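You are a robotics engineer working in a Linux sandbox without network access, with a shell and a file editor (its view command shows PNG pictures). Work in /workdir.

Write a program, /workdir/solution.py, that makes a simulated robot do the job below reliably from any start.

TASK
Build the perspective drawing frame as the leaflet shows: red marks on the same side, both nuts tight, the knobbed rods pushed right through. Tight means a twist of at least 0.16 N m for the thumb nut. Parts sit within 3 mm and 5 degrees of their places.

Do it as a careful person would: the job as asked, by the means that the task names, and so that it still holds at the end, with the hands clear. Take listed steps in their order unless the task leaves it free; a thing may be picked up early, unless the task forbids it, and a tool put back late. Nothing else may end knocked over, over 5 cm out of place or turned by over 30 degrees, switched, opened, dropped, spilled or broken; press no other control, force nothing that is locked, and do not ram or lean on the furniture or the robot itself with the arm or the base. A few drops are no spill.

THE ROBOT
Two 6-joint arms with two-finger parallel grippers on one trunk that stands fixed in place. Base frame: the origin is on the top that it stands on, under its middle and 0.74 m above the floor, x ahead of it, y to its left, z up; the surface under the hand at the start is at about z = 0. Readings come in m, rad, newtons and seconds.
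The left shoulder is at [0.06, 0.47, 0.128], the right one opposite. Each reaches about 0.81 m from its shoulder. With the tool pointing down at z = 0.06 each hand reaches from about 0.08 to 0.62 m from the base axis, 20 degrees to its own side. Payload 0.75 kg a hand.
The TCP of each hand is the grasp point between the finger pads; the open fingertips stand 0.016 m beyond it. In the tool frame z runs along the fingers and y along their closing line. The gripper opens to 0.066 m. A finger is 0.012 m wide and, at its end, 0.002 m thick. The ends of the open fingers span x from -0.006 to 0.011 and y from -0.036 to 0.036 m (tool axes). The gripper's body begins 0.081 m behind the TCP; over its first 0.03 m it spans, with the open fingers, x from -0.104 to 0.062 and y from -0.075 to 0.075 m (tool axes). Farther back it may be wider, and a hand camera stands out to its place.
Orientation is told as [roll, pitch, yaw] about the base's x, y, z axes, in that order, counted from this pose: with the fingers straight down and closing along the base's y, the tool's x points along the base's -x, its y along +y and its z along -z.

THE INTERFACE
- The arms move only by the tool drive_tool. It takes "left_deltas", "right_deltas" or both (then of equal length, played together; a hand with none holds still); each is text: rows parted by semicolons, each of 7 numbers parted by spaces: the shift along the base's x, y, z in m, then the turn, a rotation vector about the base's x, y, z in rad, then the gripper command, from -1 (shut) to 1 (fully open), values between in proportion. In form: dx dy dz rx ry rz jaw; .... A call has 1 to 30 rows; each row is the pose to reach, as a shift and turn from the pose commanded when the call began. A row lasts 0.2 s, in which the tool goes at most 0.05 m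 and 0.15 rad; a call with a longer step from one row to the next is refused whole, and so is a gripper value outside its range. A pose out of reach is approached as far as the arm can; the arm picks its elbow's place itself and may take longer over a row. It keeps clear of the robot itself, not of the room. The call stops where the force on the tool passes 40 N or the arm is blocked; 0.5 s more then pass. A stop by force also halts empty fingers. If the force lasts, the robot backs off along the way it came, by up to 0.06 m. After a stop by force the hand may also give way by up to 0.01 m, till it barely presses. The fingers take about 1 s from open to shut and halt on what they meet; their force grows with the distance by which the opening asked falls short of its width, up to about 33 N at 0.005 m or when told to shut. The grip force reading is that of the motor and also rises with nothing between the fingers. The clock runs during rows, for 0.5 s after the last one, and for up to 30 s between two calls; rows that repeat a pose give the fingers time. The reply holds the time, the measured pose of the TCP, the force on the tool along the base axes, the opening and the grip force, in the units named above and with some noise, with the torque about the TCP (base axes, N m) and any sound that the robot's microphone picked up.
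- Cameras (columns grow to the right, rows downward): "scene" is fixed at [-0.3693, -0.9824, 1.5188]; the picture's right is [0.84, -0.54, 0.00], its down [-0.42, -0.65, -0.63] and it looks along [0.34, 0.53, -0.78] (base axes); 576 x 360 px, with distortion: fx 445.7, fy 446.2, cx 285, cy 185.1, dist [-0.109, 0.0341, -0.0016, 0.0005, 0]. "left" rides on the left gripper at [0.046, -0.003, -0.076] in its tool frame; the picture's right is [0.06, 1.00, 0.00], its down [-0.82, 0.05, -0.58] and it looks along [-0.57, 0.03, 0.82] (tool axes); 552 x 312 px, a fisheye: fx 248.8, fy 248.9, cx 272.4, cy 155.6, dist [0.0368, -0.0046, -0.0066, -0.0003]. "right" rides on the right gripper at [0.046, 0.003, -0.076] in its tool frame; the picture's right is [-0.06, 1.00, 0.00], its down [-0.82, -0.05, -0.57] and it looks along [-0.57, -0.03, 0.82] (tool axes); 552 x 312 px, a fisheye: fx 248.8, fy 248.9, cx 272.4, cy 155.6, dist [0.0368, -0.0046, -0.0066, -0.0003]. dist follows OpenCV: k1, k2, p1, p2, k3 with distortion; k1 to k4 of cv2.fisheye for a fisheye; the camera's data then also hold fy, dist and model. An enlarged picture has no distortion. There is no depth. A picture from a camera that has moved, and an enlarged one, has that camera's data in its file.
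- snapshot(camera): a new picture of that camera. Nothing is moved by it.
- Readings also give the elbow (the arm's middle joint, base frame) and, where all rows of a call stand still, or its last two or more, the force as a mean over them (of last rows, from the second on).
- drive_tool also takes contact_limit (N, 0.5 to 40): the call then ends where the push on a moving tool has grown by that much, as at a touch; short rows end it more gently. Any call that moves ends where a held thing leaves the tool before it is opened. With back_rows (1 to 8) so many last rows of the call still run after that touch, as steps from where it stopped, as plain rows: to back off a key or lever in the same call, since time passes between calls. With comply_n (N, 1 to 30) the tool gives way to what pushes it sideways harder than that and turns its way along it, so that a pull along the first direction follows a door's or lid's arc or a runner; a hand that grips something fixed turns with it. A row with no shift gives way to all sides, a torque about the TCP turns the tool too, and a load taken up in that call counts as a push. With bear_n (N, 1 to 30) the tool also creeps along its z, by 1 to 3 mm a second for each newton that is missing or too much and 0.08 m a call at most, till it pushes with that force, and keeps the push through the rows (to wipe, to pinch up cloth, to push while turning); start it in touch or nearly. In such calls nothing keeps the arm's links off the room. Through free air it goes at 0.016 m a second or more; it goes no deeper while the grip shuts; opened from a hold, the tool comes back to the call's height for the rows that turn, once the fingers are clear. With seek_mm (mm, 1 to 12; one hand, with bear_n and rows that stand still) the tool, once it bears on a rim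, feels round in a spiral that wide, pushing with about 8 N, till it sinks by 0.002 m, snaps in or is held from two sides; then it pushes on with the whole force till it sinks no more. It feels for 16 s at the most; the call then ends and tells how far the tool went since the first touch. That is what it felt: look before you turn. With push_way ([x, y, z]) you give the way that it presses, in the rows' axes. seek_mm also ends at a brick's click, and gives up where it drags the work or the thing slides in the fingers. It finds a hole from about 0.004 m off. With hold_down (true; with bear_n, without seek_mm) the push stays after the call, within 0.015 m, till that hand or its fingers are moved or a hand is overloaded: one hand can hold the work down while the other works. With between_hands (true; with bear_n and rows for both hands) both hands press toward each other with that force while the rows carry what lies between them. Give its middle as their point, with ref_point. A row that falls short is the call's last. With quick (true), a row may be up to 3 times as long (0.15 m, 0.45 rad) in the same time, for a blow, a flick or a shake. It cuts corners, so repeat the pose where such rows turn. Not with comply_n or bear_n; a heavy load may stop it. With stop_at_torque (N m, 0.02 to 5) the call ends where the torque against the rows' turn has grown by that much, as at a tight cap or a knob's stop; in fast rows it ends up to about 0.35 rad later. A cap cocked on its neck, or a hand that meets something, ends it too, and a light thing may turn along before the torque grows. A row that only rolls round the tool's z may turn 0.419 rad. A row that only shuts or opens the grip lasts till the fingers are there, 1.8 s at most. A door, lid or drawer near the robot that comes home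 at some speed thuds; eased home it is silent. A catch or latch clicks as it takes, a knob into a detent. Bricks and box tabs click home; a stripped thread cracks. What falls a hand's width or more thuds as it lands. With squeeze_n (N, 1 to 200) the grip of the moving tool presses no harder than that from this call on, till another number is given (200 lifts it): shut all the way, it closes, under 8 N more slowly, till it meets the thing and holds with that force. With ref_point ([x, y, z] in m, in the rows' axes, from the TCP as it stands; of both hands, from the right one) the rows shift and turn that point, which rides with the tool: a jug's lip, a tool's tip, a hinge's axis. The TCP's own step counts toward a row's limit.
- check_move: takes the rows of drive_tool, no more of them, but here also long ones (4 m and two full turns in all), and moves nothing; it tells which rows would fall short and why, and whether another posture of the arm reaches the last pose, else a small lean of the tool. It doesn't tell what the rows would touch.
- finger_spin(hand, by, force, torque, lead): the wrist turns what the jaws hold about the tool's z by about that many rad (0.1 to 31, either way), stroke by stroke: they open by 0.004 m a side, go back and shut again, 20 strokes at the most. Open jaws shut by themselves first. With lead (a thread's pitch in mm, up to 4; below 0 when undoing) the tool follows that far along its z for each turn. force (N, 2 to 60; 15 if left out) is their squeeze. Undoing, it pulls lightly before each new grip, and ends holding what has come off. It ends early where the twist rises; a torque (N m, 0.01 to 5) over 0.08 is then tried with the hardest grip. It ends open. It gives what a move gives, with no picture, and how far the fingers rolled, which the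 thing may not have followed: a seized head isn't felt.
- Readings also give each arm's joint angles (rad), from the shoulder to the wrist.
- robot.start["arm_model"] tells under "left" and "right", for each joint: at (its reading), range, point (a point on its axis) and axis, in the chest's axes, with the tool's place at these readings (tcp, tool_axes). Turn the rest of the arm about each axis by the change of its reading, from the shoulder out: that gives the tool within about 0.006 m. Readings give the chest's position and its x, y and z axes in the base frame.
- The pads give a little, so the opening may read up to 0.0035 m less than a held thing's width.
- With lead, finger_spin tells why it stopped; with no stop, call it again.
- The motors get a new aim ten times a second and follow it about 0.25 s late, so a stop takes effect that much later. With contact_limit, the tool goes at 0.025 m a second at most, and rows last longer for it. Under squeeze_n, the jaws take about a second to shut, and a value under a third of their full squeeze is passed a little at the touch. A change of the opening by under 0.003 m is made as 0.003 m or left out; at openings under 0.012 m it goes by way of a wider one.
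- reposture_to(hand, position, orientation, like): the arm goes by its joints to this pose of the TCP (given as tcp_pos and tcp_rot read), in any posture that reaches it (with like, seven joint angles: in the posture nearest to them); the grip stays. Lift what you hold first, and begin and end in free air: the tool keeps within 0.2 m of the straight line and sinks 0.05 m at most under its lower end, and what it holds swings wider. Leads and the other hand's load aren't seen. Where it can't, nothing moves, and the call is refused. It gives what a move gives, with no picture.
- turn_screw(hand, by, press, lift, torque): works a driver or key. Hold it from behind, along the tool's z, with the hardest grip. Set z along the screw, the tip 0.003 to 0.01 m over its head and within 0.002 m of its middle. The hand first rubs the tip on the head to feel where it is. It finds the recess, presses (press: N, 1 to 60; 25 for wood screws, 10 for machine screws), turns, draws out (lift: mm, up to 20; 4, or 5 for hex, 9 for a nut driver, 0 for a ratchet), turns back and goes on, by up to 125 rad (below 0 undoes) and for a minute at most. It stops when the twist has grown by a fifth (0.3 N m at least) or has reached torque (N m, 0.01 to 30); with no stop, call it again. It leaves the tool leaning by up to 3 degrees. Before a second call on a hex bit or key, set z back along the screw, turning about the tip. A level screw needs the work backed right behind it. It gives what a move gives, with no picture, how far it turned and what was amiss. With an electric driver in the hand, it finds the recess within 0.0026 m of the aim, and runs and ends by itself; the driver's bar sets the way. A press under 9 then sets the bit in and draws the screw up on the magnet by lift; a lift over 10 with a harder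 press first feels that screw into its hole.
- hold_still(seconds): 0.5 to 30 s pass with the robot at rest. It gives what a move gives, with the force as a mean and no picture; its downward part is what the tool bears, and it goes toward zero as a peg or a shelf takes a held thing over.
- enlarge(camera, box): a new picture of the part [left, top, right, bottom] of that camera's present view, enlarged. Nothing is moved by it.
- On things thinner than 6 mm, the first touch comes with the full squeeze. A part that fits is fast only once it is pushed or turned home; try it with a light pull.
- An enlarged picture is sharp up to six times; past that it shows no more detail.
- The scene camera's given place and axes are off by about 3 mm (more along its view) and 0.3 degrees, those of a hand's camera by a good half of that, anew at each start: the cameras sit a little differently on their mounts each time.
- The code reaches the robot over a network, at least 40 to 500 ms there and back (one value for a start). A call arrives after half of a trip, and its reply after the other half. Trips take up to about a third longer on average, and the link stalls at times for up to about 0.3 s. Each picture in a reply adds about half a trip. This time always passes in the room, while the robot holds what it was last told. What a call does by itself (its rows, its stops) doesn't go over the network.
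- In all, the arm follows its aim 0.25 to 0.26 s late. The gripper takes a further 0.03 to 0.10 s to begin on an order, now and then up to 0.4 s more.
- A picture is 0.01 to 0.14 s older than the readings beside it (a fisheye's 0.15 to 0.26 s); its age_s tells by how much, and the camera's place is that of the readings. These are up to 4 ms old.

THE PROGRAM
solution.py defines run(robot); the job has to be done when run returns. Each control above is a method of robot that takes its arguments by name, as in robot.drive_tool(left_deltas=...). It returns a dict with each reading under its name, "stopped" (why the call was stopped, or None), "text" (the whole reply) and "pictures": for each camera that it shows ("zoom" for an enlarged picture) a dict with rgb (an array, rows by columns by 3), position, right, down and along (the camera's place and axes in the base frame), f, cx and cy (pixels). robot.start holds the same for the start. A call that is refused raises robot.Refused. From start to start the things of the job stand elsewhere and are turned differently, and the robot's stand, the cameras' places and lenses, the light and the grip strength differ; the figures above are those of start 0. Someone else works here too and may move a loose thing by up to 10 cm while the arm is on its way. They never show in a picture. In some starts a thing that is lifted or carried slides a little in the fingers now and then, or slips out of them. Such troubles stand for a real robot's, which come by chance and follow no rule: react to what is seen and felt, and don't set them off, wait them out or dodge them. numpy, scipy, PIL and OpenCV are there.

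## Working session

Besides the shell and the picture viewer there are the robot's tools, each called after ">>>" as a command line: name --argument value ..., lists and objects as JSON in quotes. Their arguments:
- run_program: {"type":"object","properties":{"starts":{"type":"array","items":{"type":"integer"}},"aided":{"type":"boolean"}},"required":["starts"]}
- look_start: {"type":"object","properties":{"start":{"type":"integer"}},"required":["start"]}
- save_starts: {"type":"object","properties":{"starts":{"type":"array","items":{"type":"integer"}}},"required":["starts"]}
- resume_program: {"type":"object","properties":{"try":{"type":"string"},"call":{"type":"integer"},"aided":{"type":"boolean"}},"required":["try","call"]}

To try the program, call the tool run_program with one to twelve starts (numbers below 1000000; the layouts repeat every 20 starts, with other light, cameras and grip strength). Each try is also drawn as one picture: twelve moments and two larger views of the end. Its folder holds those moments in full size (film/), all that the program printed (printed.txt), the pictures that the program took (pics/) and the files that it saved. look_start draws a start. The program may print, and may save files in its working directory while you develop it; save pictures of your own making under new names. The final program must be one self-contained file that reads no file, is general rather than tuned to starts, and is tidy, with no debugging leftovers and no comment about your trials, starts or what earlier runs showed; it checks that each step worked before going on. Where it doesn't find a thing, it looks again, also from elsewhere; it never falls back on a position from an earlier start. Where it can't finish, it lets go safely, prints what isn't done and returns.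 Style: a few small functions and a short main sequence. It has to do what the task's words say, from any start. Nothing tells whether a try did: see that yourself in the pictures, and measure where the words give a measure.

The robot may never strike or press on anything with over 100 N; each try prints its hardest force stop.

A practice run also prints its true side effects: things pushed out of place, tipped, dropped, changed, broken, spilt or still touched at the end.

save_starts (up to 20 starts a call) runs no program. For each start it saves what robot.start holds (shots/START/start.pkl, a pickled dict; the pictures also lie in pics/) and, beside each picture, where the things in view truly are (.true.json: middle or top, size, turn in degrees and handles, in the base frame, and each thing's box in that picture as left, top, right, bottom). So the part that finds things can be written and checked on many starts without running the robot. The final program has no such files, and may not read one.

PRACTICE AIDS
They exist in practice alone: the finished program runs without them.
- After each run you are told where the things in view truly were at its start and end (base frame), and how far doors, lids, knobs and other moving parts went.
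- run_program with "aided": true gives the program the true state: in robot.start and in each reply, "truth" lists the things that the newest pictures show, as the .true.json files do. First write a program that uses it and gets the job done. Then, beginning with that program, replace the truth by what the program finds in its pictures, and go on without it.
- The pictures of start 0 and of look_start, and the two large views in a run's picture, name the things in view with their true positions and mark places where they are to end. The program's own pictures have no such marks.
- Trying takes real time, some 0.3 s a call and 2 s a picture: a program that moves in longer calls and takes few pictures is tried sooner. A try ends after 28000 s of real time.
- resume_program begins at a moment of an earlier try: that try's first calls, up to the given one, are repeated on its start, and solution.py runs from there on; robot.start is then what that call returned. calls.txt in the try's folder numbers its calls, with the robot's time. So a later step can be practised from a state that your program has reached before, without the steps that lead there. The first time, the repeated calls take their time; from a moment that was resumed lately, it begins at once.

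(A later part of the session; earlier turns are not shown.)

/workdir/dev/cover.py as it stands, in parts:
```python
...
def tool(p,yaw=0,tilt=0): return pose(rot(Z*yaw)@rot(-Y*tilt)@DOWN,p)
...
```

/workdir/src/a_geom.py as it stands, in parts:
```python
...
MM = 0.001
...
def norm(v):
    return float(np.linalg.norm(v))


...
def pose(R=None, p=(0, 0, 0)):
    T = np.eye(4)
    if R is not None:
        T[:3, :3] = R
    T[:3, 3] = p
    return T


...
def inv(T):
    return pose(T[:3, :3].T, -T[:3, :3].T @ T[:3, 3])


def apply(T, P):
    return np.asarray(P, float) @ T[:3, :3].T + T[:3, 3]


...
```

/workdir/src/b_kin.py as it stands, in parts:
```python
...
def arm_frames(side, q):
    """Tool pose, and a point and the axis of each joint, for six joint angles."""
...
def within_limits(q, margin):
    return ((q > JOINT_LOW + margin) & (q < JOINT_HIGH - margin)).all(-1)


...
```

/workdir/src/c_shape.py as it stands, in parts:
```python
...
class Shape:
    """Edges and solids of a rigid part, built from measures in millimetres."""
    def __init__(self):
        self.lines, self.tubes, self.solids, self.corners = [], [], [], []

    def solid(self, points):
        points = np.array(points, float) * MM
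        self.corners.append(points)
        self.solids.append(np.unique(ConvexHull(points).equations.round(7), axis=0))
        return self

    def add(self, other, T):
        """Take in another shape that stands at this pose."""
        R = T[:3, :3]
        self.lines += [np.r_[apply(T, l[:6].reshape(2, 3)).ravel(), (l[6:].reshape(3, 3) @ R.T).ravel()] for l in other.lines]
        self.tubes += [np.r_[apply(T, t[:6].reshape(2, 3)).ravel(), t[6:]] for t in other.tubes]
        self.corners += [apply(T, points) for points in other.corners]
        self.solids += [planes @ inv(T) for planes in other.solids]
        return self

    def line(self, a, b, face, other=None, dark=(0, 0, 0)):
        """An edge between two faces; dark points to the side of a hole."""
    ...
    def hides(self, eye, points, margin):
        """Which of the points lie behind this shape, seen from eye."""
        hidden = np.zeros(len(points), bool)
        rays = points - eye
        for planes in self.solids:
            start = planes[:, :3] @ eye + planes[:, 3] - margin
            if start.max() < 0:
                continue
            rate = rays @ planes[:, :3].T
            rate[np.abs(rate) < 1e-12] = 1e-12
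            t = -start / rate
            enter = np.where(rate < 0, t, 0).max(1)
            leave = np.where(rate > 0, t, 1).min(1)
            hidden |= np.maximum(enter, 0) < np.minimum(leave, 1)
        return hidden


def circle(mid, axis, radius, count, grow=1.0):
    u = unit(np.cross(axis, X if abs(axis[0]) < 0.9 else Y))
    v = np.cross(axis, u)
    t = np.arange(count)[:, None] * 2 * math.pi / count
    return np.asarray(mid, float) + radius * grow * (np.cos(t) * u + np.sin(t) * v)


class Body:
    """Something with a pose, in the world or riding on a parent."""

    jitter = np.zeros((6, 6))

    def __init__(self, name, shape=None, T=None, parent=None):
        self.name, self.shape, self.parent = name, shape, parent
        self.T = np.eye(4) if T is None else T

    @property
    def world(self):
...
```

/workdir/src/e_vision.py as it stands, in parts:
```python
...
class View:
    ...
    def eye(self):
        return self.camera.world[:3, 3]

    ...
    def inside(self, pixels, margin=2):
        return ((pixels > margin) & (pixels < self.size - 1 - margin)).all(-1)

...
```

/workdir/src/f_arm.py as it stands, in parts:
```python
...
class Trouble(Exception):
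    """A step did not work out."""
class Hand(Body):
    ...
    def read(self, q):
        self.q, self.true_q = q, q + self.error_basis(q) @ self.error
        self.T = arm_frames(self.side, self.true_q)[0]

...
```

```bash
cd /workdir && for f in dev/mk.sh dev/log.py dev/base.py dev/mock.py dev/rec.py dev/d1.py dev/x5.py dev/x4.py dev/x3.py dev/draw.py dev/mont.py dev/lay.py; do echo "#### $f"; cat $f; done; ls runs; ls shots; cat shots/0/pics/000_scene.true.json | head -c 3000
```

```text
#### dev/mk.sh
#!/bin/bash
cd /workdir; cat src/[a-y]_*.py dev/log.py "$@" > solution.py; python3 -m py_compile solution.py
#### dev/log.py

import pickle, time
class Log:
    def __init__(s,robot):
        s.robot=robot; s.log=[]; s.start=s.last=robot.start; s.Refused=robot.Refused; s.add('start',{},robot.start)
    def add(s,name,kw,r):
        d={k:v for k,v in r.items() if k!='pictures'}
        d['pictures']={c:{k:v for k,v in p.items() if k!='rgb'} for c,p in r.get('pictures',{}).items()}
        s.log.append((name,kw,d))
        if 'left_tcp_pos' in r: s.last=r
    def __getattr__(s,name):
        f=getattr(s.robot,name)
        def g(**kw):
            r=f(**kw); s.add(name,kw,r); return r
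        return g
    def save(s): pickle.dump(s.log,open('log.pkl','wb'))
def text(rows): return "; ".join(" ".join(f"{v:.5f}" for v in r) for r in rows)
def tool(p,yaw=0,tilt=0): return pose(rot(Z*yaw)@rot(-Y*tilt)@DOWN,p)
np.set_printoptions(precision=1,suppress=True,linewidth=200)
#### dev/base.py
import sys,types,glob,time; sys.path.insert(0,'/workdir/dev')
from util import *; from draw import *
S=types.ModuleType('S'); exec(compile(''.join(open(f).read() for f in sorted(glob.glob('/workdir/src/[a-y]_*.py'))),'sol','exec'),S.__dict__)
globals().update({k:v for k,v in S.__dict__.items() if not k.startswith('__')})
np.set_printoptions(precision=2,suppress=True,linewidth=200)
U=np.r_[[MM]*3,[DEG]*3]
def dims(D,keys,items,free,reaches=(8,6,4,3,2,2),prior=0.1):
    """items: (view, body, make_shape(D), others, setup); free: {body: cov}"""
    bodies=list(free); first=[b.T for b in bodies]; n=len(keys); N=n+6*len(bodies)
    for reach in reaches:
        H=np.zeros((N,N)); g=np.zeros(N); shares=[]
        for v,body,mk,others,setup in items:
            if setup: setup()
            sh=body.shape=mk(D); t=edge_points(v,body,others)
            if not len(t): continue
            pts,px,nrm,d=image_edges(v,body,t)
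            off,w=nearest_edges(edge_strength(v,px,nrm,d,reach),0.7*reach); shares.append(((w>0)&(np.abs(off)<1.3)).mean()); w=w*t[:,9]/(1+(off/(0.6*reach))**2)**2
            eye=apply(inv(body.world),v.eye); L0=sh.edges(eye); a,b=L0[:,:3],L0[:,3:6]; u=b-a
            s=np.clip(((t[:,None,:3]-a)*u).sum(-1)/(u*u).sum(-1),0,1); dist=np.linalg.norm(a+s[...,None]*u-t[:,None,:3],axis=-1)+1e-3*(1-np.abs(t[:,3:6]@unit(u).T)); k=dist.argmin(1); s=s[np.arange(len(k)),k][:,None]
            J=np.zeros((len(k),N))
            for i,key in enumerate(keys):
                L1=mk({**D,key:D[key]+1e-2}).edges(eye)
                if len(L1)!=len(L0): continue
                J[:,i]=((v.project(apply(body.world,L1[k,:3]*(1-s)+L1[k,3:6]*s))-v.project(apply(body.world,L0[k,:3]*(1-s)+L0[k,3:6]*s)))*nrm).sum(1)/1e-2
            for i,f in enumerate(bodies):
                if f in body.chain()+v.camera.chain(): J[:,n+6*i:n+6*i+6]=(pixel_rates(v,body,pts,[f])*nrm[:,:,None]).sum(1)
            H+=J.T@(J*w[:,None]); g+=J.T@(w*off)
        for i,(f,T) in enumerate(zip(bodies,first)):
            sl=slice(n+6*i,n+6*i+6); P=np.linalg.inv(free[f]); H[sl,sl]+=P; g[sl]-=P@gap(np.eye(4),inv(T)@f.T)
        H[:n,:n]+=np.eye(n)*prior; dl=np.linalg.solve(H,g)
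        for key,x in zip(keys,dl): D[key]=D[key]+x
        for i,f in enumerate(bodies): f.T=f.T@twist(dl[n+6*i:n+6*i+6])
    print({k:(round(float(D[k]),2),round(float(s),2)) for k,s in zip(keys,np.sqrt(np.diag(np.linalg.inv(H))))},'share',np.percentile(shares,[0,10,50]))
#### dev/mock.py
"""Kinematic stand-in for the robot: checks reach and code only."""
from base import *
import pickle,json,copy
class Mock:
    class Refused(Exception): pass
    def __init__(s,start):
        s.start=pickle.load(open(f'/workdir/shots/{start}/start.pkl','rb'))
        s.start['truth']=json.load(open(f'/workdir/shots/{start}/pics/000_scene.true.json'))['things']
        s.T={k:read_pose(s.start,k) for k in SIDE}; s.q={k:read_joints(s.start,k) for k in SIDE}; s.jaw={k:OPEN for k in SIDE}; s.time=0; s.calls=0; s.shots=0
        s.mount={k:inv(s.T[k])@camera_pose(s.start['pictures'][k]) for k in SIDE}
    def reply(s):
        r=dict(stopped=None,text='',pictures={},time=s.time); s.calls+=1
        for k in SIDE:
            r[k+'_tcp_pos']=s.T[k][:3,3]; r[k+'_tcp_rot']=Rotation.from_matrix(s.T[k][:3,:3]@DOWN).as_euler('xyz'); r[k+'_joint angles']=np.insert(s.q[k],2,0)
            r[k+'_opening']=s.jaw[k]; r[k+'_force']=[0,0,0]; r[k+'_torque']=[0,0,0]; r[k+'_grasp_force']=0
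        return r
    def drive_tool(s,**kw):
        for k in SIDE:
            if k+'_deltas' in kw:
                rows=np.array([[float(x) for x in r.split()] for r in kw[k+'_deltas'].split(';')]); T0=s.T[k]
                for r in rows:
                    T=moved(T0,r[:6]); q=joint_angles(k,T)
                    if np.isnan(q).any() or (q<JOINT_LOW).any() or (q>JOINT_HIGH).any() or np.abs(q-s.q[k]).max()>0.5: print('MOCK bad row',k,T[:3,3]*1e3,q,s.q[k])
                    if not np.isnan(q).any(): s.q[k]=q
                    s.T[k]=T
                s.jaw[k]=(rows[-1,6]+1)/2*OPEN
        s.time+=0.2*len(rows)+0.7
        return s.reply()
    def enlarge(s,camera,box):
        s.shots+=1
        C=s.T[camera]@s.mount[camera] if camera in SIDE else camera_pose(s.start['pictures']['scene'])
        return dict(pictures=dict(zoom=dict(rgb=np.zeros((64,64,3),np.uint8),f=50,cx=32,cy=32,position=C[:3,3],right=C[:3,0],down=C[:3,1],along=C[:3,2])))
    def __getattr__(s,n): return lambda **kw:s.reply()
if __name__=='__main__':
    import os; os.chdir('/tmp'); G={}; exec(compile(open('/workdir/solution.py').read(),'/workdir/solution.py','exec'),G); m=Mock(int(sys.argv[1])); G['run'](m); print(m.time,m.calls,m.shots)
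#### dev/rec.py
from base import *
import json
class Replay:
    """Gives back the logged replies of a run, in order."""
    class Refused(Exception): pass
    class End(BaseException): pass
    def __init__(s,run):
        s.dir=glob.glob(f'/workdir/runs/{run}*')[0]; s.log=pickle.load(open(s.dir+'/log.pkl','rb')); s.k=0
        zooms=iter(sorted(glob.glob(s.dir+'/pics/*_zoom.png'),key=lambda f:int(os.path.basename(f).split('_')[0])))
        for n,kw,d in s.log:
            if n=='enlarge': d['pictures']['zoom']['file']=next(zooms,None)
        s.start=s.log[0][2]
        for c,p in s.start['pictures'].items(): p['rgb']=np.zeros((312,552,3),np.uint8)
    def get(s,k):
        d=s.log[k][2]
        if s.log[k][0]=='enlarge':
            p=dict(d['pictures']['zoom']); p['rgb']=cv2.imread(p['file'])[...,::-1].copy(); d={**d,'pictures':{'zoom':p}}
        return d
    def __getattr__(s,name):
        def call(**kw):
            s.k+=1
            if s.k>=len(s.log) or s.log[s.k][0]!=name: raise s.End(f'{s.k} {name}')
            return s.get(s.k)
        return call
def truth(start): return json.load(open(f'/workdir/shots/{start%20}/pics/000_scene.true.json'))['things']
def survey_views(run):
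    R=Replay(run); B=Belief(); arms={k:Arm(R,k,B) for k in SIDE}; views=[]
    for k,(n,kw,d) in enumerate(R.log[1:],1):
        if n=='enlarge':
            a=arms[kw['camera']]; p=R.get(k)['pictures']['zoom']; a.hand.read(joint_angles(a.side,camera_pose(p)@inv(a.mount))); v=View(p,a.camera); v.arm=a; views.append(v)
        else:
            for a in arms.values(): a.update(d)
    return B,arms,views
#### dev/d1.py
from rec import *
def loaded_stand():
    sh=stand_shape()
    for x in (-70,-5): sh.add(upright_shape(),shift((x*MM,.035,.03)))
    for x in (-75,-30,15): sh.add(rod_shape(),shift((x*MM,-.035,.006)))
    return sh.add(peep_shape(),shift((.065,-.035,.014)))
def loaded_rest():
    sh=rest_shape()
    for y in (-25,25): sh.add(knobbed_shape(),pose(rot(Y*math.pi/2),(-0.112,y*MM,0.02)))
    return sh
K=[('board',board_shape(),np.eye(4)),('leaflet',leaflet_shape(),np.eye(4)),('stand',loaded_stand(),np.eye(4)),('rest',loaded_rest(),np.eye(4)),('rail',rail_shape(),np.eye(4)),('nut',nut_shape(),np.eye(4)),('nut',nut_shape(),np.eye(4)),('post',post_shape(),shift(Z*0.014))]
for s in map(int,sys.argv[1:]):
    B,arms,V=survey_views(f'011_start{s}'); V=V[:5]+V[6:11]; known=[]; tr=truth(s)
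    for v in (V[0],V[1],V[5],V[6]): v.recall(); f=B.fit(v,v.arm.hand,[],0.7); print(round(f.share,2),end=' ')
    print()
    for name,sh,rest in K:
        t0=time.time(); C=[]
        for k,v in enumerate(V):
            v.recall(); C+=[(sc,k,T) for sc,T in sightings(v,sh,rest,known+[v.arm.hand])]
        C.sort(key=lambda c:-c[0]); t1=time.time(); b=Body(name,sh); R=[]
        for sc,k,T in C[:8]:
            v=V[k]; v.recall(); b.T=T; B.reset(b,spread((6,6,0),(0,0,4))); f=B.fit(v,b,known+[v.arm.hand],2)
            t=min([x for x in tr if name in x['name']],key=lambda x:norm(np.array(x['centre'][:2])-T[:2,3]))
            R.append((f.seen*(f.share-0.6),sc,k,T,f.share,f.seen,norm(np.array(t['centre'][:2])-T[:2,3])*1e3,wrap(yaw_of(T)-t['yaw']*DEG)/DEG))
        R.sort(key=lambda r:-r[0])
        print(s,name,f'{t1-t0:.1f}s {time.time()-t1:.1f}s',' | '.join(f'v{r[2]} {r[1]:.2f} {r[4]:.2f}x{r[5]:.0f} d{r[6]:.0f} {r[7]:.0f}' for r in R[:6]))
        b.T=R[0][3]; B.reset(b,spread((6,6,0),(0,0,4))); out=[]
        for v in [V[R[0][2]]]+[v for v in V if v is not V[R[0][2]]]:
            v.recall(); f=B.fit(v,b,known+[v.arm.hand],0.7)
            if f.seen>15: out.append(f'{f.share:.2f}x{f.seen:.0f}')
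        print('     ',' '.join(out)); known.append(b)
    for b in known:
        t=min([x for x in tr if b.name in x['name']],key=lambda x:norm(np.array(x['centre'][:2])-b.T[:2,3])); print(b.name,(b.T[:2,3]-t['centre'][:2]).round(4)*1e3,round(wrap(yaw_of(b.T)-t['yaw']*DEG)/DEG,1),end='; ')
    print()
#### dev/x5.py
def run(robot):
    L=Log(robot)
    try:
        B=Belief(); arms=[Arm(L,k,B) for k in SIDE]
        for a in arms: a.move(tool((0.2,-0.36*SIDE[a.side],0.29),0.6*SIDE[a.side]),0.035)
        for a in arms:
            s=SIDE[a.side]
            for x,y,yaw,tilt in [(0.12,0.25,70,0),(0.20,0.10,30,0),(0.38,0.2,10,10),(0.42,0.40,0,5),(0.22,0.45,0,-5)]:
                a.move(tool((x,-s*y,0.29),s*yaw*DEG,tilt*DEG),0.035); a.picture(apply(a.hand.T,(0,0,0.3)),0.6)
            a.grip(0.02); a.picture(a.hand.T[:3,3],0.3); a.jaw=OPEN
    finally: L.save()
#### dev/x4.py
def fuse(d,k):
    q=read_joints(d,k); W=np.r_[[1/0.12]*3,[1/1.3]*3]; J=jacobian(k,q)*W[:,None]
    return q+np.linalg.solve(J.T@J+np.eye(6)/0.5**2,J.T@(W*gap(arm_frames(k,q)[0],read_pose(d,k))))
def main(L):
    a,b=Arm(L,'left'),Arm(L,'right'); rng=np.random.default_rng(0); out=[]
    b.move(tool([0.25,-0.3,0.28],0.7))
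    a.move(tool([0.28,0.09,0.17],-0.5)); q0=a.q.copy()
    fk=lambda q:arm_frames('left',q)[0]
    for size,rows in ((0.02,1),(0.02,3),(0.02,7),(0.035,1),(0.035,3),(0.035,7),(0.06,3)):
        for sgn in (1,-1):
            E=[]
            for k in range(5):
                q=q0+rng.normal(size=6)*0.003; s=np.array([1,1,1,1,-1,1])*sgn*size*np.array([1,1.5,1,1,1,1])
                a.send([fk(q-s)]*2+[fk(q-s*(1-(i+1)/rows)) for i in range(rows)]+[fk(q)])
                E.append(q-fuse(a.reply,'left'))
            a.send([a.aim]*8); late=q-fuse(a.reply,'left')
            E=np.array(E)*1e3; print(size,rows,sgn,'mean',E.mean(0),'sd',E.std(0,ddof=1),'creep',late*1e3-E[-1])
    board=Body('board',board_shape(),tflat(L,'weighted base board'))
    P=board.T[:3,3]+Z*0.03; a.move(viewpose(P,0.33,-0.9,0.2)); look(a,P,0.55,[board])
    G=pose(rot(Z*0)@DOWN,(-0.1,0.07,0.044)); T=board.T@G
    a.jaw=OPEN; a.move(shift(Z*0.08)@T); look(a,T[:3,3],0.55,[board]); a.move(shift(Z*0.03)@T); look(a,T[:3,3],0.55,[board]); a.move(T,step=0.01); rep(a,T); a.grip(0); rep(a,T)
    q0=a.nearest(a.aim); D=[]
    for k in range(24):
        dq=rng.normal(size=6)*np.array([25,25,25,40,35,25])*MM
        a.send([fk(q0+dq)]*4); q=fuse(a.reply,'left'); D.append(np.r_[q0+dq-q,jacobian('left',q).T@np.r_[a.force,a.reply['left_torque']],q])
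        if a.reply['stopped']: print('stopped',a.reply['stopped']); break
    D=np.array(D); K=[]
    for j in range(6):
        c=np.polyfit(D[:,j],D[:,6+j],1); K.append(-c[0]); print(j,c,np.std(D[:,6+j]-np.polyval(c,D[:,j]))*100,D[:,j].std()*1e3,D[:,12+j].std()*1e3)
    np.save('D.npy',D); K=np.abs(K)
    a.send([fk(q0)]*3); H=a.hand.T.copy(); B=board.T.copy(); G=inv(B)@H
    F=np.array([0,1.0,0]); r=G[:3,3]; w=(r[0]*F[1]-r[1]*F[0])/0.125**2
    for i in range(1,10):
        B=B@flat(F[0]*0.01,F[1]*0.01,w*0.01); T=B@G; q=a.joints_for(T); wr=np.r_[B[:3,:3]@F*13+Z*3,0,0,0]
        a.send([fk(q+jacobian('left',q).T@wr/K-a.sag)]*2); print(i,round(yaw_of(B)/DEG,1),B[:2,3]*1e3,end=' '); rep(a,T)
        if a.reply['stopped']: break
    a.send([fk(a.q-a.sag)]*2); a.grip(OPEN); a.move(shift(Z*0.15)@a.hand.T)
#### dev/x3.py
def main(L):
    a,b=Arm(L,'left'),Arm(L,'right')
    board=Body('board',board_shape(),flat(.309,.025,-92*DEG))
    stand=Body('stand',stand_shape(),flat(.238,.304,-106*DEG))
    b.move(tool([0.25,-0.3,0.28],0.7))
    P=[0.309,0.05,0.03]; a.move(viewpose(P,0.33,-0.9,0.2)); look(a,P,0.55,[board])
    P=[0.238,0.304,0.05]; a.move(viewpose(P,0.32,-0.9,0.0)); look(a,P,0.55,[stand],{stand:spread((8,8,0),(0,0,3))})
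    def upright():
        up=Body('upright',upright_shape(),stand.T@shift((-0.005,0.035,0.03)))
        G=pose(rot(Z*math.pi/2)@DOWN,(0,0,0.095))
        qpick(a,up,G,0.022,[stand],0.06,spread((2,2,0.3),(1,1,1)))
        T0=a.hand.T.copy()
        a.move(shift(Z*0.05)@T0,step=0.01); rep(a,shift(Z*0.05)@T0,'lift'); look(a,up.world[:3,3],0.3,[up],{up:spread(2,2)},[stand])
        a.move(shift(Z*0.13)@T0)
        goal=board.T@shift((-0.091,0.065,0.037))
        T=shift(Z*0.06)@goal@inv(up.T); a.move(shift(Z*0.03)@T); a.move(T)
        look(a,goal[:3,3],0.45,[up,board],{up:spread(2,2)},[up]); 
        for hgt in (0.035,0.027):
            T=shift(Z*hgt)@goal@inv(up.T); a.move(T,step=0.01); print(a.settle(T,apply(up.T,-Z*0.024))); look(a,goal[:3,3],0.3,[up,board],{up:spread(1,1)},[up]); print(gap(shift(Z*hgt)@goal,up.world)*1e3)
        T=shift(Z*0.026)@goal@inv(up.T); print(a.settle(T,apply(up.T,-Z*0.024),within=0.3*MM))
        P=goal[:3,3]+Z*0.01; b.move(viewpose(P,0.19,1.4,1.1)); v=b.picture(P,0.15); keep(v,[up])
        for hgt in (0.022,0.018,0.012,0.006,0,-0.005):
            T=shift(Z*hgt)@goal@inv(up.T); a.move(T,free=False); print(hgt,gap(goal,up.world)*1e3,a.force)
            if up.world[2,3]-goal[2,3]>hgt+0.008: break
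        v=b.picture(P,0.15); keep(v,[])
        a.grip(0.045); a.move(shift(Z*0.1)@a.hand.T); v=b.picture(P,0.15); keep(v,[]); b.move(tool([0.25,-0.3,0.28],0.7)); a.move(tool([0.25,0.3,0.28],-0.7))
    section(upright)
    def rail():
        P=[0.309,0.0,0.03]; b.move(viewpose(P,0.33,0.9,0.2)); look(b,P,0.55,[board])
        rail=Body('rail',rail_shape(),flat(.132,-.128,-95*DEG))
        qpick(b,rail,pose(rot(Z*math.pi)@DOWN,(0.066,0,0.021)),0.034); T0=b.hand.T.copy()
        b.move(shift(Z*0.05)@b.hand.T); look(b,rail.world[:3,3],0.6,[rail],{rail:spread(3,3)}); print(rail.T*1e3)
        b.move(tool([0.2,-0.2,0.2],1.4)); b.move(tool([0.3,-0.1,0.3],1.4,1.45)); look(b,rail.world[:3,3],0.6,[rail],{rail:spread(3,3)}); print(rail.T*1e3)
        P=rail.world[:3,3]
        a.jaw=OPEN; a.move(viewpose(P,0.24,-1.5,1.2)); v=a.picture(P,0.5); keep(v,[]); v=a.picture(P,0.2); keep(v,[])
        b.move(tool([0.2,-0.2,0.2],1.4)); b.move(shift(Z*0.03)@T0); b.move(T0,step=0.01); b.grip(0.06); b.move(shift(Z*0.15)@T0)
    section(rail)
    def nut():
        nut=Body('nut',nut_shape(),flat(.346,-.181,0))
        qpick(b,nut,pose(rot(Z*0.8)@DOWN,(0,0,0.022)),0.024,free=spread((8,8,0.3),0)); T0=b.hand.T.copy()
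        b.move(shift(Z*0.1)@b.hand.T); look(b,nut.world[:3,3],0.3,[nut],{nut:spread(3,3)}); print(nut.T*1e3)
        b.move(tool([0.3,-0.1,0.3],1.4,1.45)); P=nut.world[:3,3]
        a.move(viewpose(P,0.14,-1.5,1.4)); v=a.picture(P,0.17); keep(v,[])
        b.move(shift(Z*0.1)@T0); b.move(shift(Z*0.03)@T0); b.move(T0,step=0.01); b.grip(0.06); b.move(shift(Z*0.15)@T0)
        a.move(tool([0.25,0.3,0.28],-0.7))
    section(nut)
    def push():
        b.jaw=0; P=apply(board.T,(0.15,-0.07,0.028)); b.move(tool(P+Z*0.1,0.8)); b.move(tool(P,0.8)); b.move(tool(apply(board.T,(0.02,-0.1,0.028)),0.8),step=0.01,free=False); print(b.force,b.reply['stopped'])
        b.move(shift((0,-0.02,0.15))@b.hand.T)
    section(push)
#### dev/draw.py
import cv2,numpy as np
def draw(S,view,bodies,others=(),scale=1,col=(0,255,0)):
    im=np.ascontiguousarray(view.rgb[...,::-1].astype(np.uint8))
    if scale!=1: im=cv2.resize(im,None,fx=scale,fy=scale,interpolation=cv2.INTER_CUBIC if scale>1 else cv2.INTER_AREA)
    for b in bodies:
        t=S.edge_points(view,b,others)
        if not len(t): continue
        pts,px,n,d=S.image_edges(view,b,t)
        off,w=S.nearest_edges(S.edge_strength(view,px,n,d,2),1.2)
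        for p,o,k in zip(px,off,w):
            q=(p+0.5)*scale-0.5
            c=col if k>0 and abs(o)<1.3 else (0,0,255)
            cv2.circle(im,(int(round(q[0])),int(round(q[1]))),1 if scale>1.2 else 0,c,-1)
    return im
def grid(ims,out,cols):
    h=max(i.shape[0] for i in ims); w=max(i.shape[1] for i in ims); L=[]
    for i in ims:
        c=np.zeros((h,w,3),np.uint8); c[:i.shape[0],:i.shape[1]]=i; L.append(c)
    while len(L)%cols: L.append(np.zeros_like(L[0]))
    cv2.imwrite(out,np.vstack([np.hstack(L[i:i+cols]) for i in range(0,len(L),cols)]))
#### dev/mont.py
import sys,cv2,numpy as np,os
def mont(files,out,cols=3,scale=1.0):
    ims=[cv2.imread(f) for f in files]
    h=max(i.shape[0] for i in ims); w=max(i.shape[1] for i in ims)
    L=[]
    for f,i in zip(files,ims):
        c=np.zeros((h,w,3),np.uint8); c[:i.shape[0],:i.shape[1]]=i
        c=cv2.resize(c,None,fx=scale,fy=scale,interpolation=cv2.INTER_CUBIC if scale>1 else cv2.INTER_AREA)
        cv2.putText(c,os.path.basename(f)[:-4],(4,14),0,0.5,(0,255,255),1); L.append(c)
    while len(L)%cols: L.append(np.zeros_like(L[0]))
    cv2.imwrite(out,np.vstack([np.hstack(L[i:i+cols]) for i in range(0,len(L),cols)]))
if __name__=='__main__':
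    mont(sys.argv[4:],sys.argv[1],int(sys.argv[2]),float(sys.argv[3]))
#### dev/lay.py
from base import *
import json
def things(s): return json.load(open(f'/workdir/shots/{s}/pics/000_scene.true.json'))['things']
K=330
def px(P): P=np.asarray(P); return np.stack([165-P[...,1]*K,250-P[...,0]*K],-1).round().astype(np.int32)
def rect(im,T,lo,hi,col,th=1): cv2.polylines(im,[px(apply(T,[(lo[0],lo[1],0),(hi[0],lo[1],0),(hi[0],hi[1],0),(lo[0],hi[1],0)]))],True,col,th,cv2.LINE_AA)
def sheet(s):
    im=np.full((270,330,3),255,np.uint8); cv2.putText(im,str(s),(4,16),0,0.6,(0,0,0),2); cv2.rectangle(im,(0,0),(329,269),(0,0,0),1)
    for k in SIDE: cv2.circle(im,tuple(px(shoulder(k))),int(0.52*K),(220,220,220),1); cv2.circle(im,tuple(px(shoulder(k))),int(0.09*K),(100,100,100),1)
    cv2.circle(im,tuple(px([0,0,0])),int(0.05*K),(0,0,0),1)
    for t in things(s):
        T=flat(*t['centre'][:2],t['yaw']*DEG); h=np.array(t['size'])/2; n=t['name']
        if 'knobbed' in n: rect(im,T,(-.005,-.115),(.005,.115),(0,160,200)); continue
        rect(im,T,-h,h,(0,0,200) if 'board' in n else (200,0,0) if 'post' in n else (0,130,0) if 'nut' in n else (60,60,60))
        if 'board' in n:
            rect(im,T,(-.12,.04),(.12,.1),(0,0,200)); rect(im,T,(.1,.063),(.335,.067),(200,0,200))
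    return im
if __name__=='__main__': grid([sheet(s) for s in range(20)],'/workdir/v/a.png',5)
002_start1
003_start13
004_start1
005_start1
006_start1
007_start1
008_start1
009_start1
010_start0
011_start100
011_start101
011_start102
011_start103
011_start104
011_start105
011_start106
011_start107
011_start108
011_start109
0
1
10
11
12
13
14
15
16
17
18
19
2
3
4
5
6
7
8
9
{"time_s": 0.0, "things": [{"name": "weighted base board", "centre": [0.271, -0.028, 0.019], "size": [0.24, 0.2, 0.037], "yaw": 1.0, "tilt": 0, "foot_top_z": [0.0, 0.037], "box": [255, 168, 324, 228]}, {"name": "drilled upright", "centre": [0.37, 0.285, 0.09], "size": [0.022, 0.026, 0.168], "yaw": -91.0, "tilt": 0, "foot_top_z": [0.006, 0.175], "box": [268, 119, 276, 144]}, {"name": "drilled upright", "centre": [0.369, 0.22, 0.09], "size": [0.022, 0.026, 0.168], "yaw": -91.0, "tilt": 0, "foot_top_z": [0.006, 0.175], "box": [276, 127, 284, 153]}, {"name": "plain grid rod", "centre": [0.298, 0.289, 0.085], "size": [0.005, 0.005, 0.158], "yaw": -91.0, "tilt": 2, "foot_top_z": [0.006, 0.164], "box": [257, 126, 260, 147]}, {"name": "plain grid rod", "centre": [0.297, 0.244, 0.085], "size": [0.005, 0.005, 0.158], "yaw": -91.0, "tilt": 2, "foot_top_z": [0.006, 0.164], "box": [262, 133, 265, 154]}, {"name": "plain grid rod", "centre": [0.296, 0.199, 0.085], "size": [0.005, 0.005, 0.158], "yaw": -91.0, "tilt": 2, "foot_top_z": [0.006, 0.164]}, {"name": "sight post", "centre": [0.213, 0.323, 0.031], "size": [0.022, 0.016, 0.061], "yaw": -69.0, "tilt": 0, "foot_top_z": [0.0, 0.061], "box": [236, 143, 243, 155]}, {"name": "peep sight", "centre": [0.297, 0.151, 0.043], "size": [0.036, 0.005, 0.058], "yaw": -91.0, "tilt": 0, "foot_top_z": [0.014, 0.072], "box": [272, 158, 277, 168]}, {"name": "knobbed grid rod", "centre":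 [0.34, -0.387, 0.02], "size": [0.015, 0.015, 0.23], "yaw": 170.0, "tilt": 90, "foot_top_z": [0.013, 0.028], "box": [342, 228, 374, 277]}, {"name": "knobbed grid rod", "centre": [0.389, -0.395, 0.02], "size": [0.015, 0.015, 0.23], "yaw": 170.0, "tilt": 90, "foot_top_z": [0.013, 0.028], "box": [354, 224, 385, 272]}, {"name": "head rail", "centre": [0.145, -0.246, 0.008], "size": [0.216, 0.034, 0.016], "yaw": 132.0, "tilt": 0, "foot_top_z": [0.0, 0.016], "box": [268, 239, 309, 258]}, {"name": "thumb nut", "centre": [0.443, -0.135, 0.009], "size": [0.024, 0.024, 0.017], "yaw": 166.0, "tilt": 0, "foot_top_z": [0.0, 0.017]}, {"name": "thumb nut", "centre": [0.472, -0.278, 0.009], "size": [0.024, 0.024, 0.017], "yaw": -139.0, "tilt": 0, "foot_top_z": [0.0, 0.017], "box": [363, 215, 369, 221]}, {"name": "drilled stand", "centre": [0.334, 0.215, 0.015], "size": [0.2, 0.12, 0.03], "yaw": -91.0, "tilt": 0, "foot_top_z": [0.0, 0.03], "box": [252, 138, 297, 177]}, {"name": "notched rest", "centre": [0.365, -0.388, 0.012], "size": [0.17, 0.09, 0.023], "yaw": -99.0, "tilt": 0, "foot_top_z": [0.0, 0.023], "box": [341, 229, 383, 272]}, {"name": "leaflet", "centre": [0.622, -0.15, 0.133], "size": [0.42, 0.193, 0.265], "yaw": -95.0, "tilt": 0, "foot_top_z": [0.0, 0.265], "box": [335, 106, 428, 227]}]}
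```

View /workdir/start0/pics/000_scene.png

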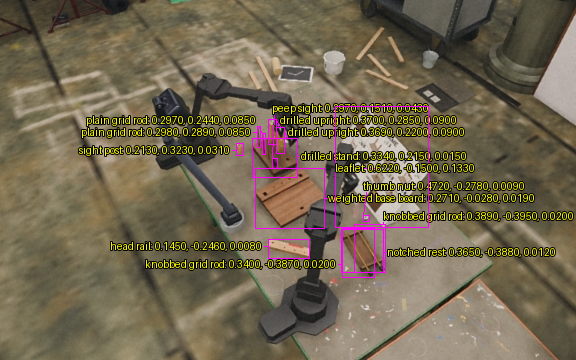

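```bash
cd /workdir && python3 dev/lay.py && ls v runs/002_start1/pics | head -80; cat dev/util.py
```

```text
runs/002_start1/pics:
000_left.json
000_left.png
000_right.json
000_right.png
000_scene.json
000_scene.png
002_scene.json
002_scene.png
003_zoom.json
003_zoom.png
004_zoom.json
004_zoom.png
005_zoom.json
005_zoom.png
006_zoom.json
006_zoom.png
007_zoom.json
007_zoom.png
008_zoom.json
008_zoom.png
009_zoom.json
009_zoom.png
010_zoom.json
010_zoom.png
011_zoom.json
011_zoom.png
012_zoom.json
012_zoom.png
013_zoom.json
013_zoom.png
014_zoom.json
014_zoom.png
015_zoom.json
015_zoom.png

v:
a.png
b.png
sheet.png
import json,cv2,numpy as np,glob,pickle,os
def loadpic(f):
    f=f[:-4] if f.endswith('.png') else f
    p=json.load(open(f+'.json'))
    for k in ('position','right','down','along','dist'):
        if k in p: p[k]=np.array(p[k],float)
    p['rgb']=cv2.imread(f+'.png')[...,::-1].copy(); p['file']=f
    return p
def ray(p,u,v):
    return p['along']+p['right']*(u-p['cx'])/p['f']+p['down']*(v-p['cy'])/p['f']
def onz(p,u,v,z):
    d=ray(p,u,v); return p['position']+d*(z-p['position'][2])/d[2]
```

View /workdir/v/a.png

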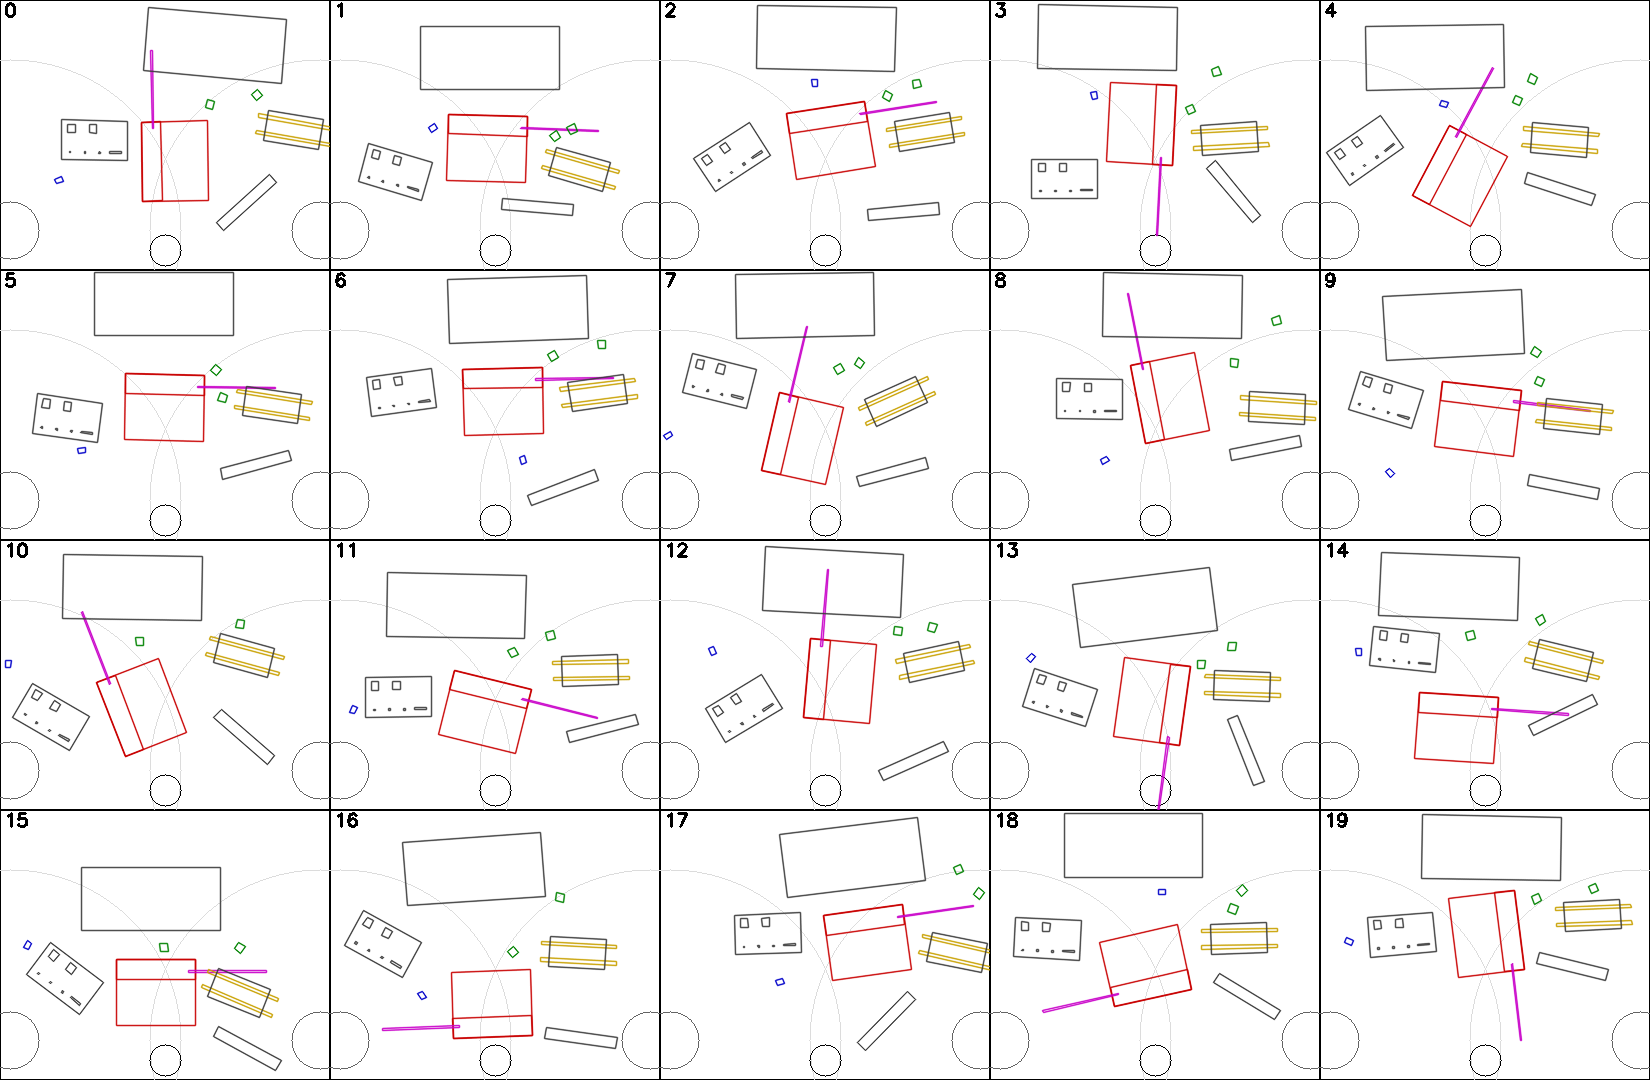

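```bash
cd /workdir && python3 - <<'E'
import re
p='src/c_shape.py'; s=open(p).read()
s=s.replace('''        self.lines, self.tubes, self.solids, self.corners = [], [], [], []

    def solid(self, points):
        points = np.array(points, float) * MM
        self.corners.append(points)
        self.solids.append(np.unique(ConvexHull(points).equations.round(7), axis=0))
        return self
''','''        self.lines, self.tubes, self.solids, self.corners, self.skin = [], [], [], [], np.zeros((0, 3))

    def solid(self, points):
        points = np.array(points, float) * MM
        hull = ConvexHull(points)
        self.corners.append(points)
        self.solids.append(np.unique(hull.equations.round(7), axis=0))
        ribs = points[np.unique(np.sort(hull.simplices[:, [0, 1, 1, 2, 2, 0]].reshape(-1, 2)), axis=0)]
        skin = np.vstack([points] + [np.linspace(a, b, int(norm(b - a) / 0.006) + 2) for a, b in ribs])
        self.skin = np.vstack([self.skin, skin[np.unique(np.round(skin / 0.004), axis=0, return_index=True)[1]]])
        return self
''')
s=s.replace('''        self.solids += [planes @ inv(T) for planes in other.solids]
        return self
''','''        self.solids += [planes @ inv(T) for planes in other.solids]
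        self.skin = np.vstack([self.skin, apply(T, other.skin)])
        return self
''')
s=s.replace('''        return hidden

''','''        return hidden

    @functools.cached_property
    def bounds(self):
        return np.array([[f(points, 0) for points in self.corners] for f in (np.min, np.max)])

    def distance(self, points, cap):
        """About how far the nearest of the points is from the solids, up to cap; below zero inside."""
        lo, hi = self.bounds[0] - cap, self.bounds[1] + cap
        points = points[((points > lo.min(0)) & (points < hi.max(0))).all(1)]
        if len(points):
            for k in np.flatnonzero(((lo < points.max(0)) & (hi > points.min(0))).all(1)):
                cap = min(cap, (self.solids[k][:, :3] @ points.T + self.solids[k][:, 3:]).max(0).min())
        return cap

    def apart(self, other, T, cap):
        """About how far this shape is from another that stands at this pose."""
        return other.distance(apply(inv(T), self.skin), self.distance(apply(T, other.skin), cap))

''',1)
open(p,'w').write(s)
E
cat > src/g_room.py <<'E'


# ---------------------------------------------------------------- keeping clear

ROOMY = 0.022
SWEEP = np.array([0.5, 0.5, 0.45, 0.25, 0.3, 0.15])
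WANDER = np.array([0.25, 0.3, 0.35, 0.2, 0.3, 0.4])


def merged(bodies, frame=np.eye(4)):
    shape = Shape()
    for body in bodies:
        shape.add(body.shape.bulk, frame @ body.world)
    return shape


def sweep(a, b):
    """About how far the hand goes between two sets of joint angles."""
    return norm((b - a) * SWEEP)


def path_length(path):
    return sum(map(sweep, path, path[1:]))


class Room:
    """What an arm has to keep clear of."""

    def __init__(self, side, bodies):
        self.side, self.shape = side, merged(bodies)

    def clearance(self, tool, q):
        T, joints, _ = arm_frames(self.side, q)
        forearm = self.shape.distance(np.linspace(joints[2], joints[3], 8), ROOMY + 0.04) - 0.04
        return self.shape.apart(tool, T, min(forearm, (tool.skin @ T[2, :3]).min() + T[2, 3]))

    def route(self, tool, start, goal):
        """Joint angles to pass on the way; the hand keeps farther off things the farther it is from both ends."""
        ends = [(q, self.clearance(tool, q) - 0.002) for q in (start, goal)]

        def free(q):
            return self.clearance(tool, q) >= min([ROOMY - 0.002] + [c + 0.15 * sweep(q, end) for end, c in ends])

        def open_leg(a, b):
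            return all(free(q) for q in rng.permutation(np.linspace(a, b, int(sweep(a, b) / 0.008) + 3)[1:-1]))

        def link(paths, q):
            nearest = sorted((path + [q] for path in paths), key=path_length)[:3]
            return next((path for path in nearest if open_leg(*path[-2:])), None)

        rng, trees, found = np.random.default_rng(0), ([[start]], [[goal]]), []
        if open_leg(start, goal):
            return [goal]
        for count in range(1500):
            q = start + (goal - start) * rng.uniform(-0.1, 1.1) + rng.normal(size=6) * WANDER * rng.uniform(0.2, 1 + count / 500)
            if within_limits(q, 0.08) and free(q):
                links = [link(paths, q) for paths in trees]
                for paths, path in zip(trees, links):
                    paths += [path] if path else []
                found += [links[0] + links[1][-2::-1]] if all(links) else []
            if len(found) >= 8:
                break
        if not found:
            raise Trouble(f"the {self.side} arm finds no free way")
        return min(found, key=path_length)[1:]
E
python3 - <<'E'
p='/workdir/src/g_room.py'; s=open(p).read(); s=s.replace('body.shape.bulk','body.shape'); open(p,'w').write(s)
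E
python3 dev/mont.py v/a.png 3 0.6 runs/011_start100/pics/00{1,2,3}_zoom.png 2>&1 | tail -1; ls runs/011_start100/pics | head -30; grep -n "peep" -r runs/00*/printed.txt | head; ls runs/00[3-9]*/ | head -60
```

```text
AttributeError: 'NoneType' object has no attribute 'shape'
000_left.json
000_left.png
000_right.json
000_right.png
000_scene.json
000_scene.png
005_zoom.json
005_zoom.png
007_zoom.json
007_zoom.png
009_zoom.json
009_zoom.png
012_zoom.json
012_zoom.png
014_zoom.json
014_zoom.png
017_zoom.json
017_zoom.png
019_zoom.json
019_zoom.png
021_zoom.json
021_zoom.png
024_zoom.json
024_zoom.png
026_zoom.json
026_zoom.png
028_zoom.json
028_zoom.png
031_zoom.json
031_zoom.png
runs/003_start13/:
pics

runs/004_start1/:
calls.txt
film
film.png
log.pkl
pics
printed.txt
solution.py

runs/005_start1/:
calls.txt
film
film.png
log.pkl
pics
printed.txt
solution.py

runs/006_start1/:
calls.txt
film
film.png
log.pkl
pics
printed.txt
solution.py

runs/007_start1/:
calls.txt
film
film.png
log.pkl
pics
printed.txt
solution.py
views.pkl

runs/008_start1/:
calls.txt
film
film.png
log.pkl
pics
printed.txt
solution.py
views.pkl

runs/009_start1/:
calls.txt
film
film.png
log.pkl
pics
printed.txt
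solution.py
views.pkl
```

```bash
cd /workdir && python3 dev/mont.py v/a.png 3 0.9 runs/011_start100/pics/0{05,07,09,21,24,26}_zoom.png
```

```text
(no output)
```

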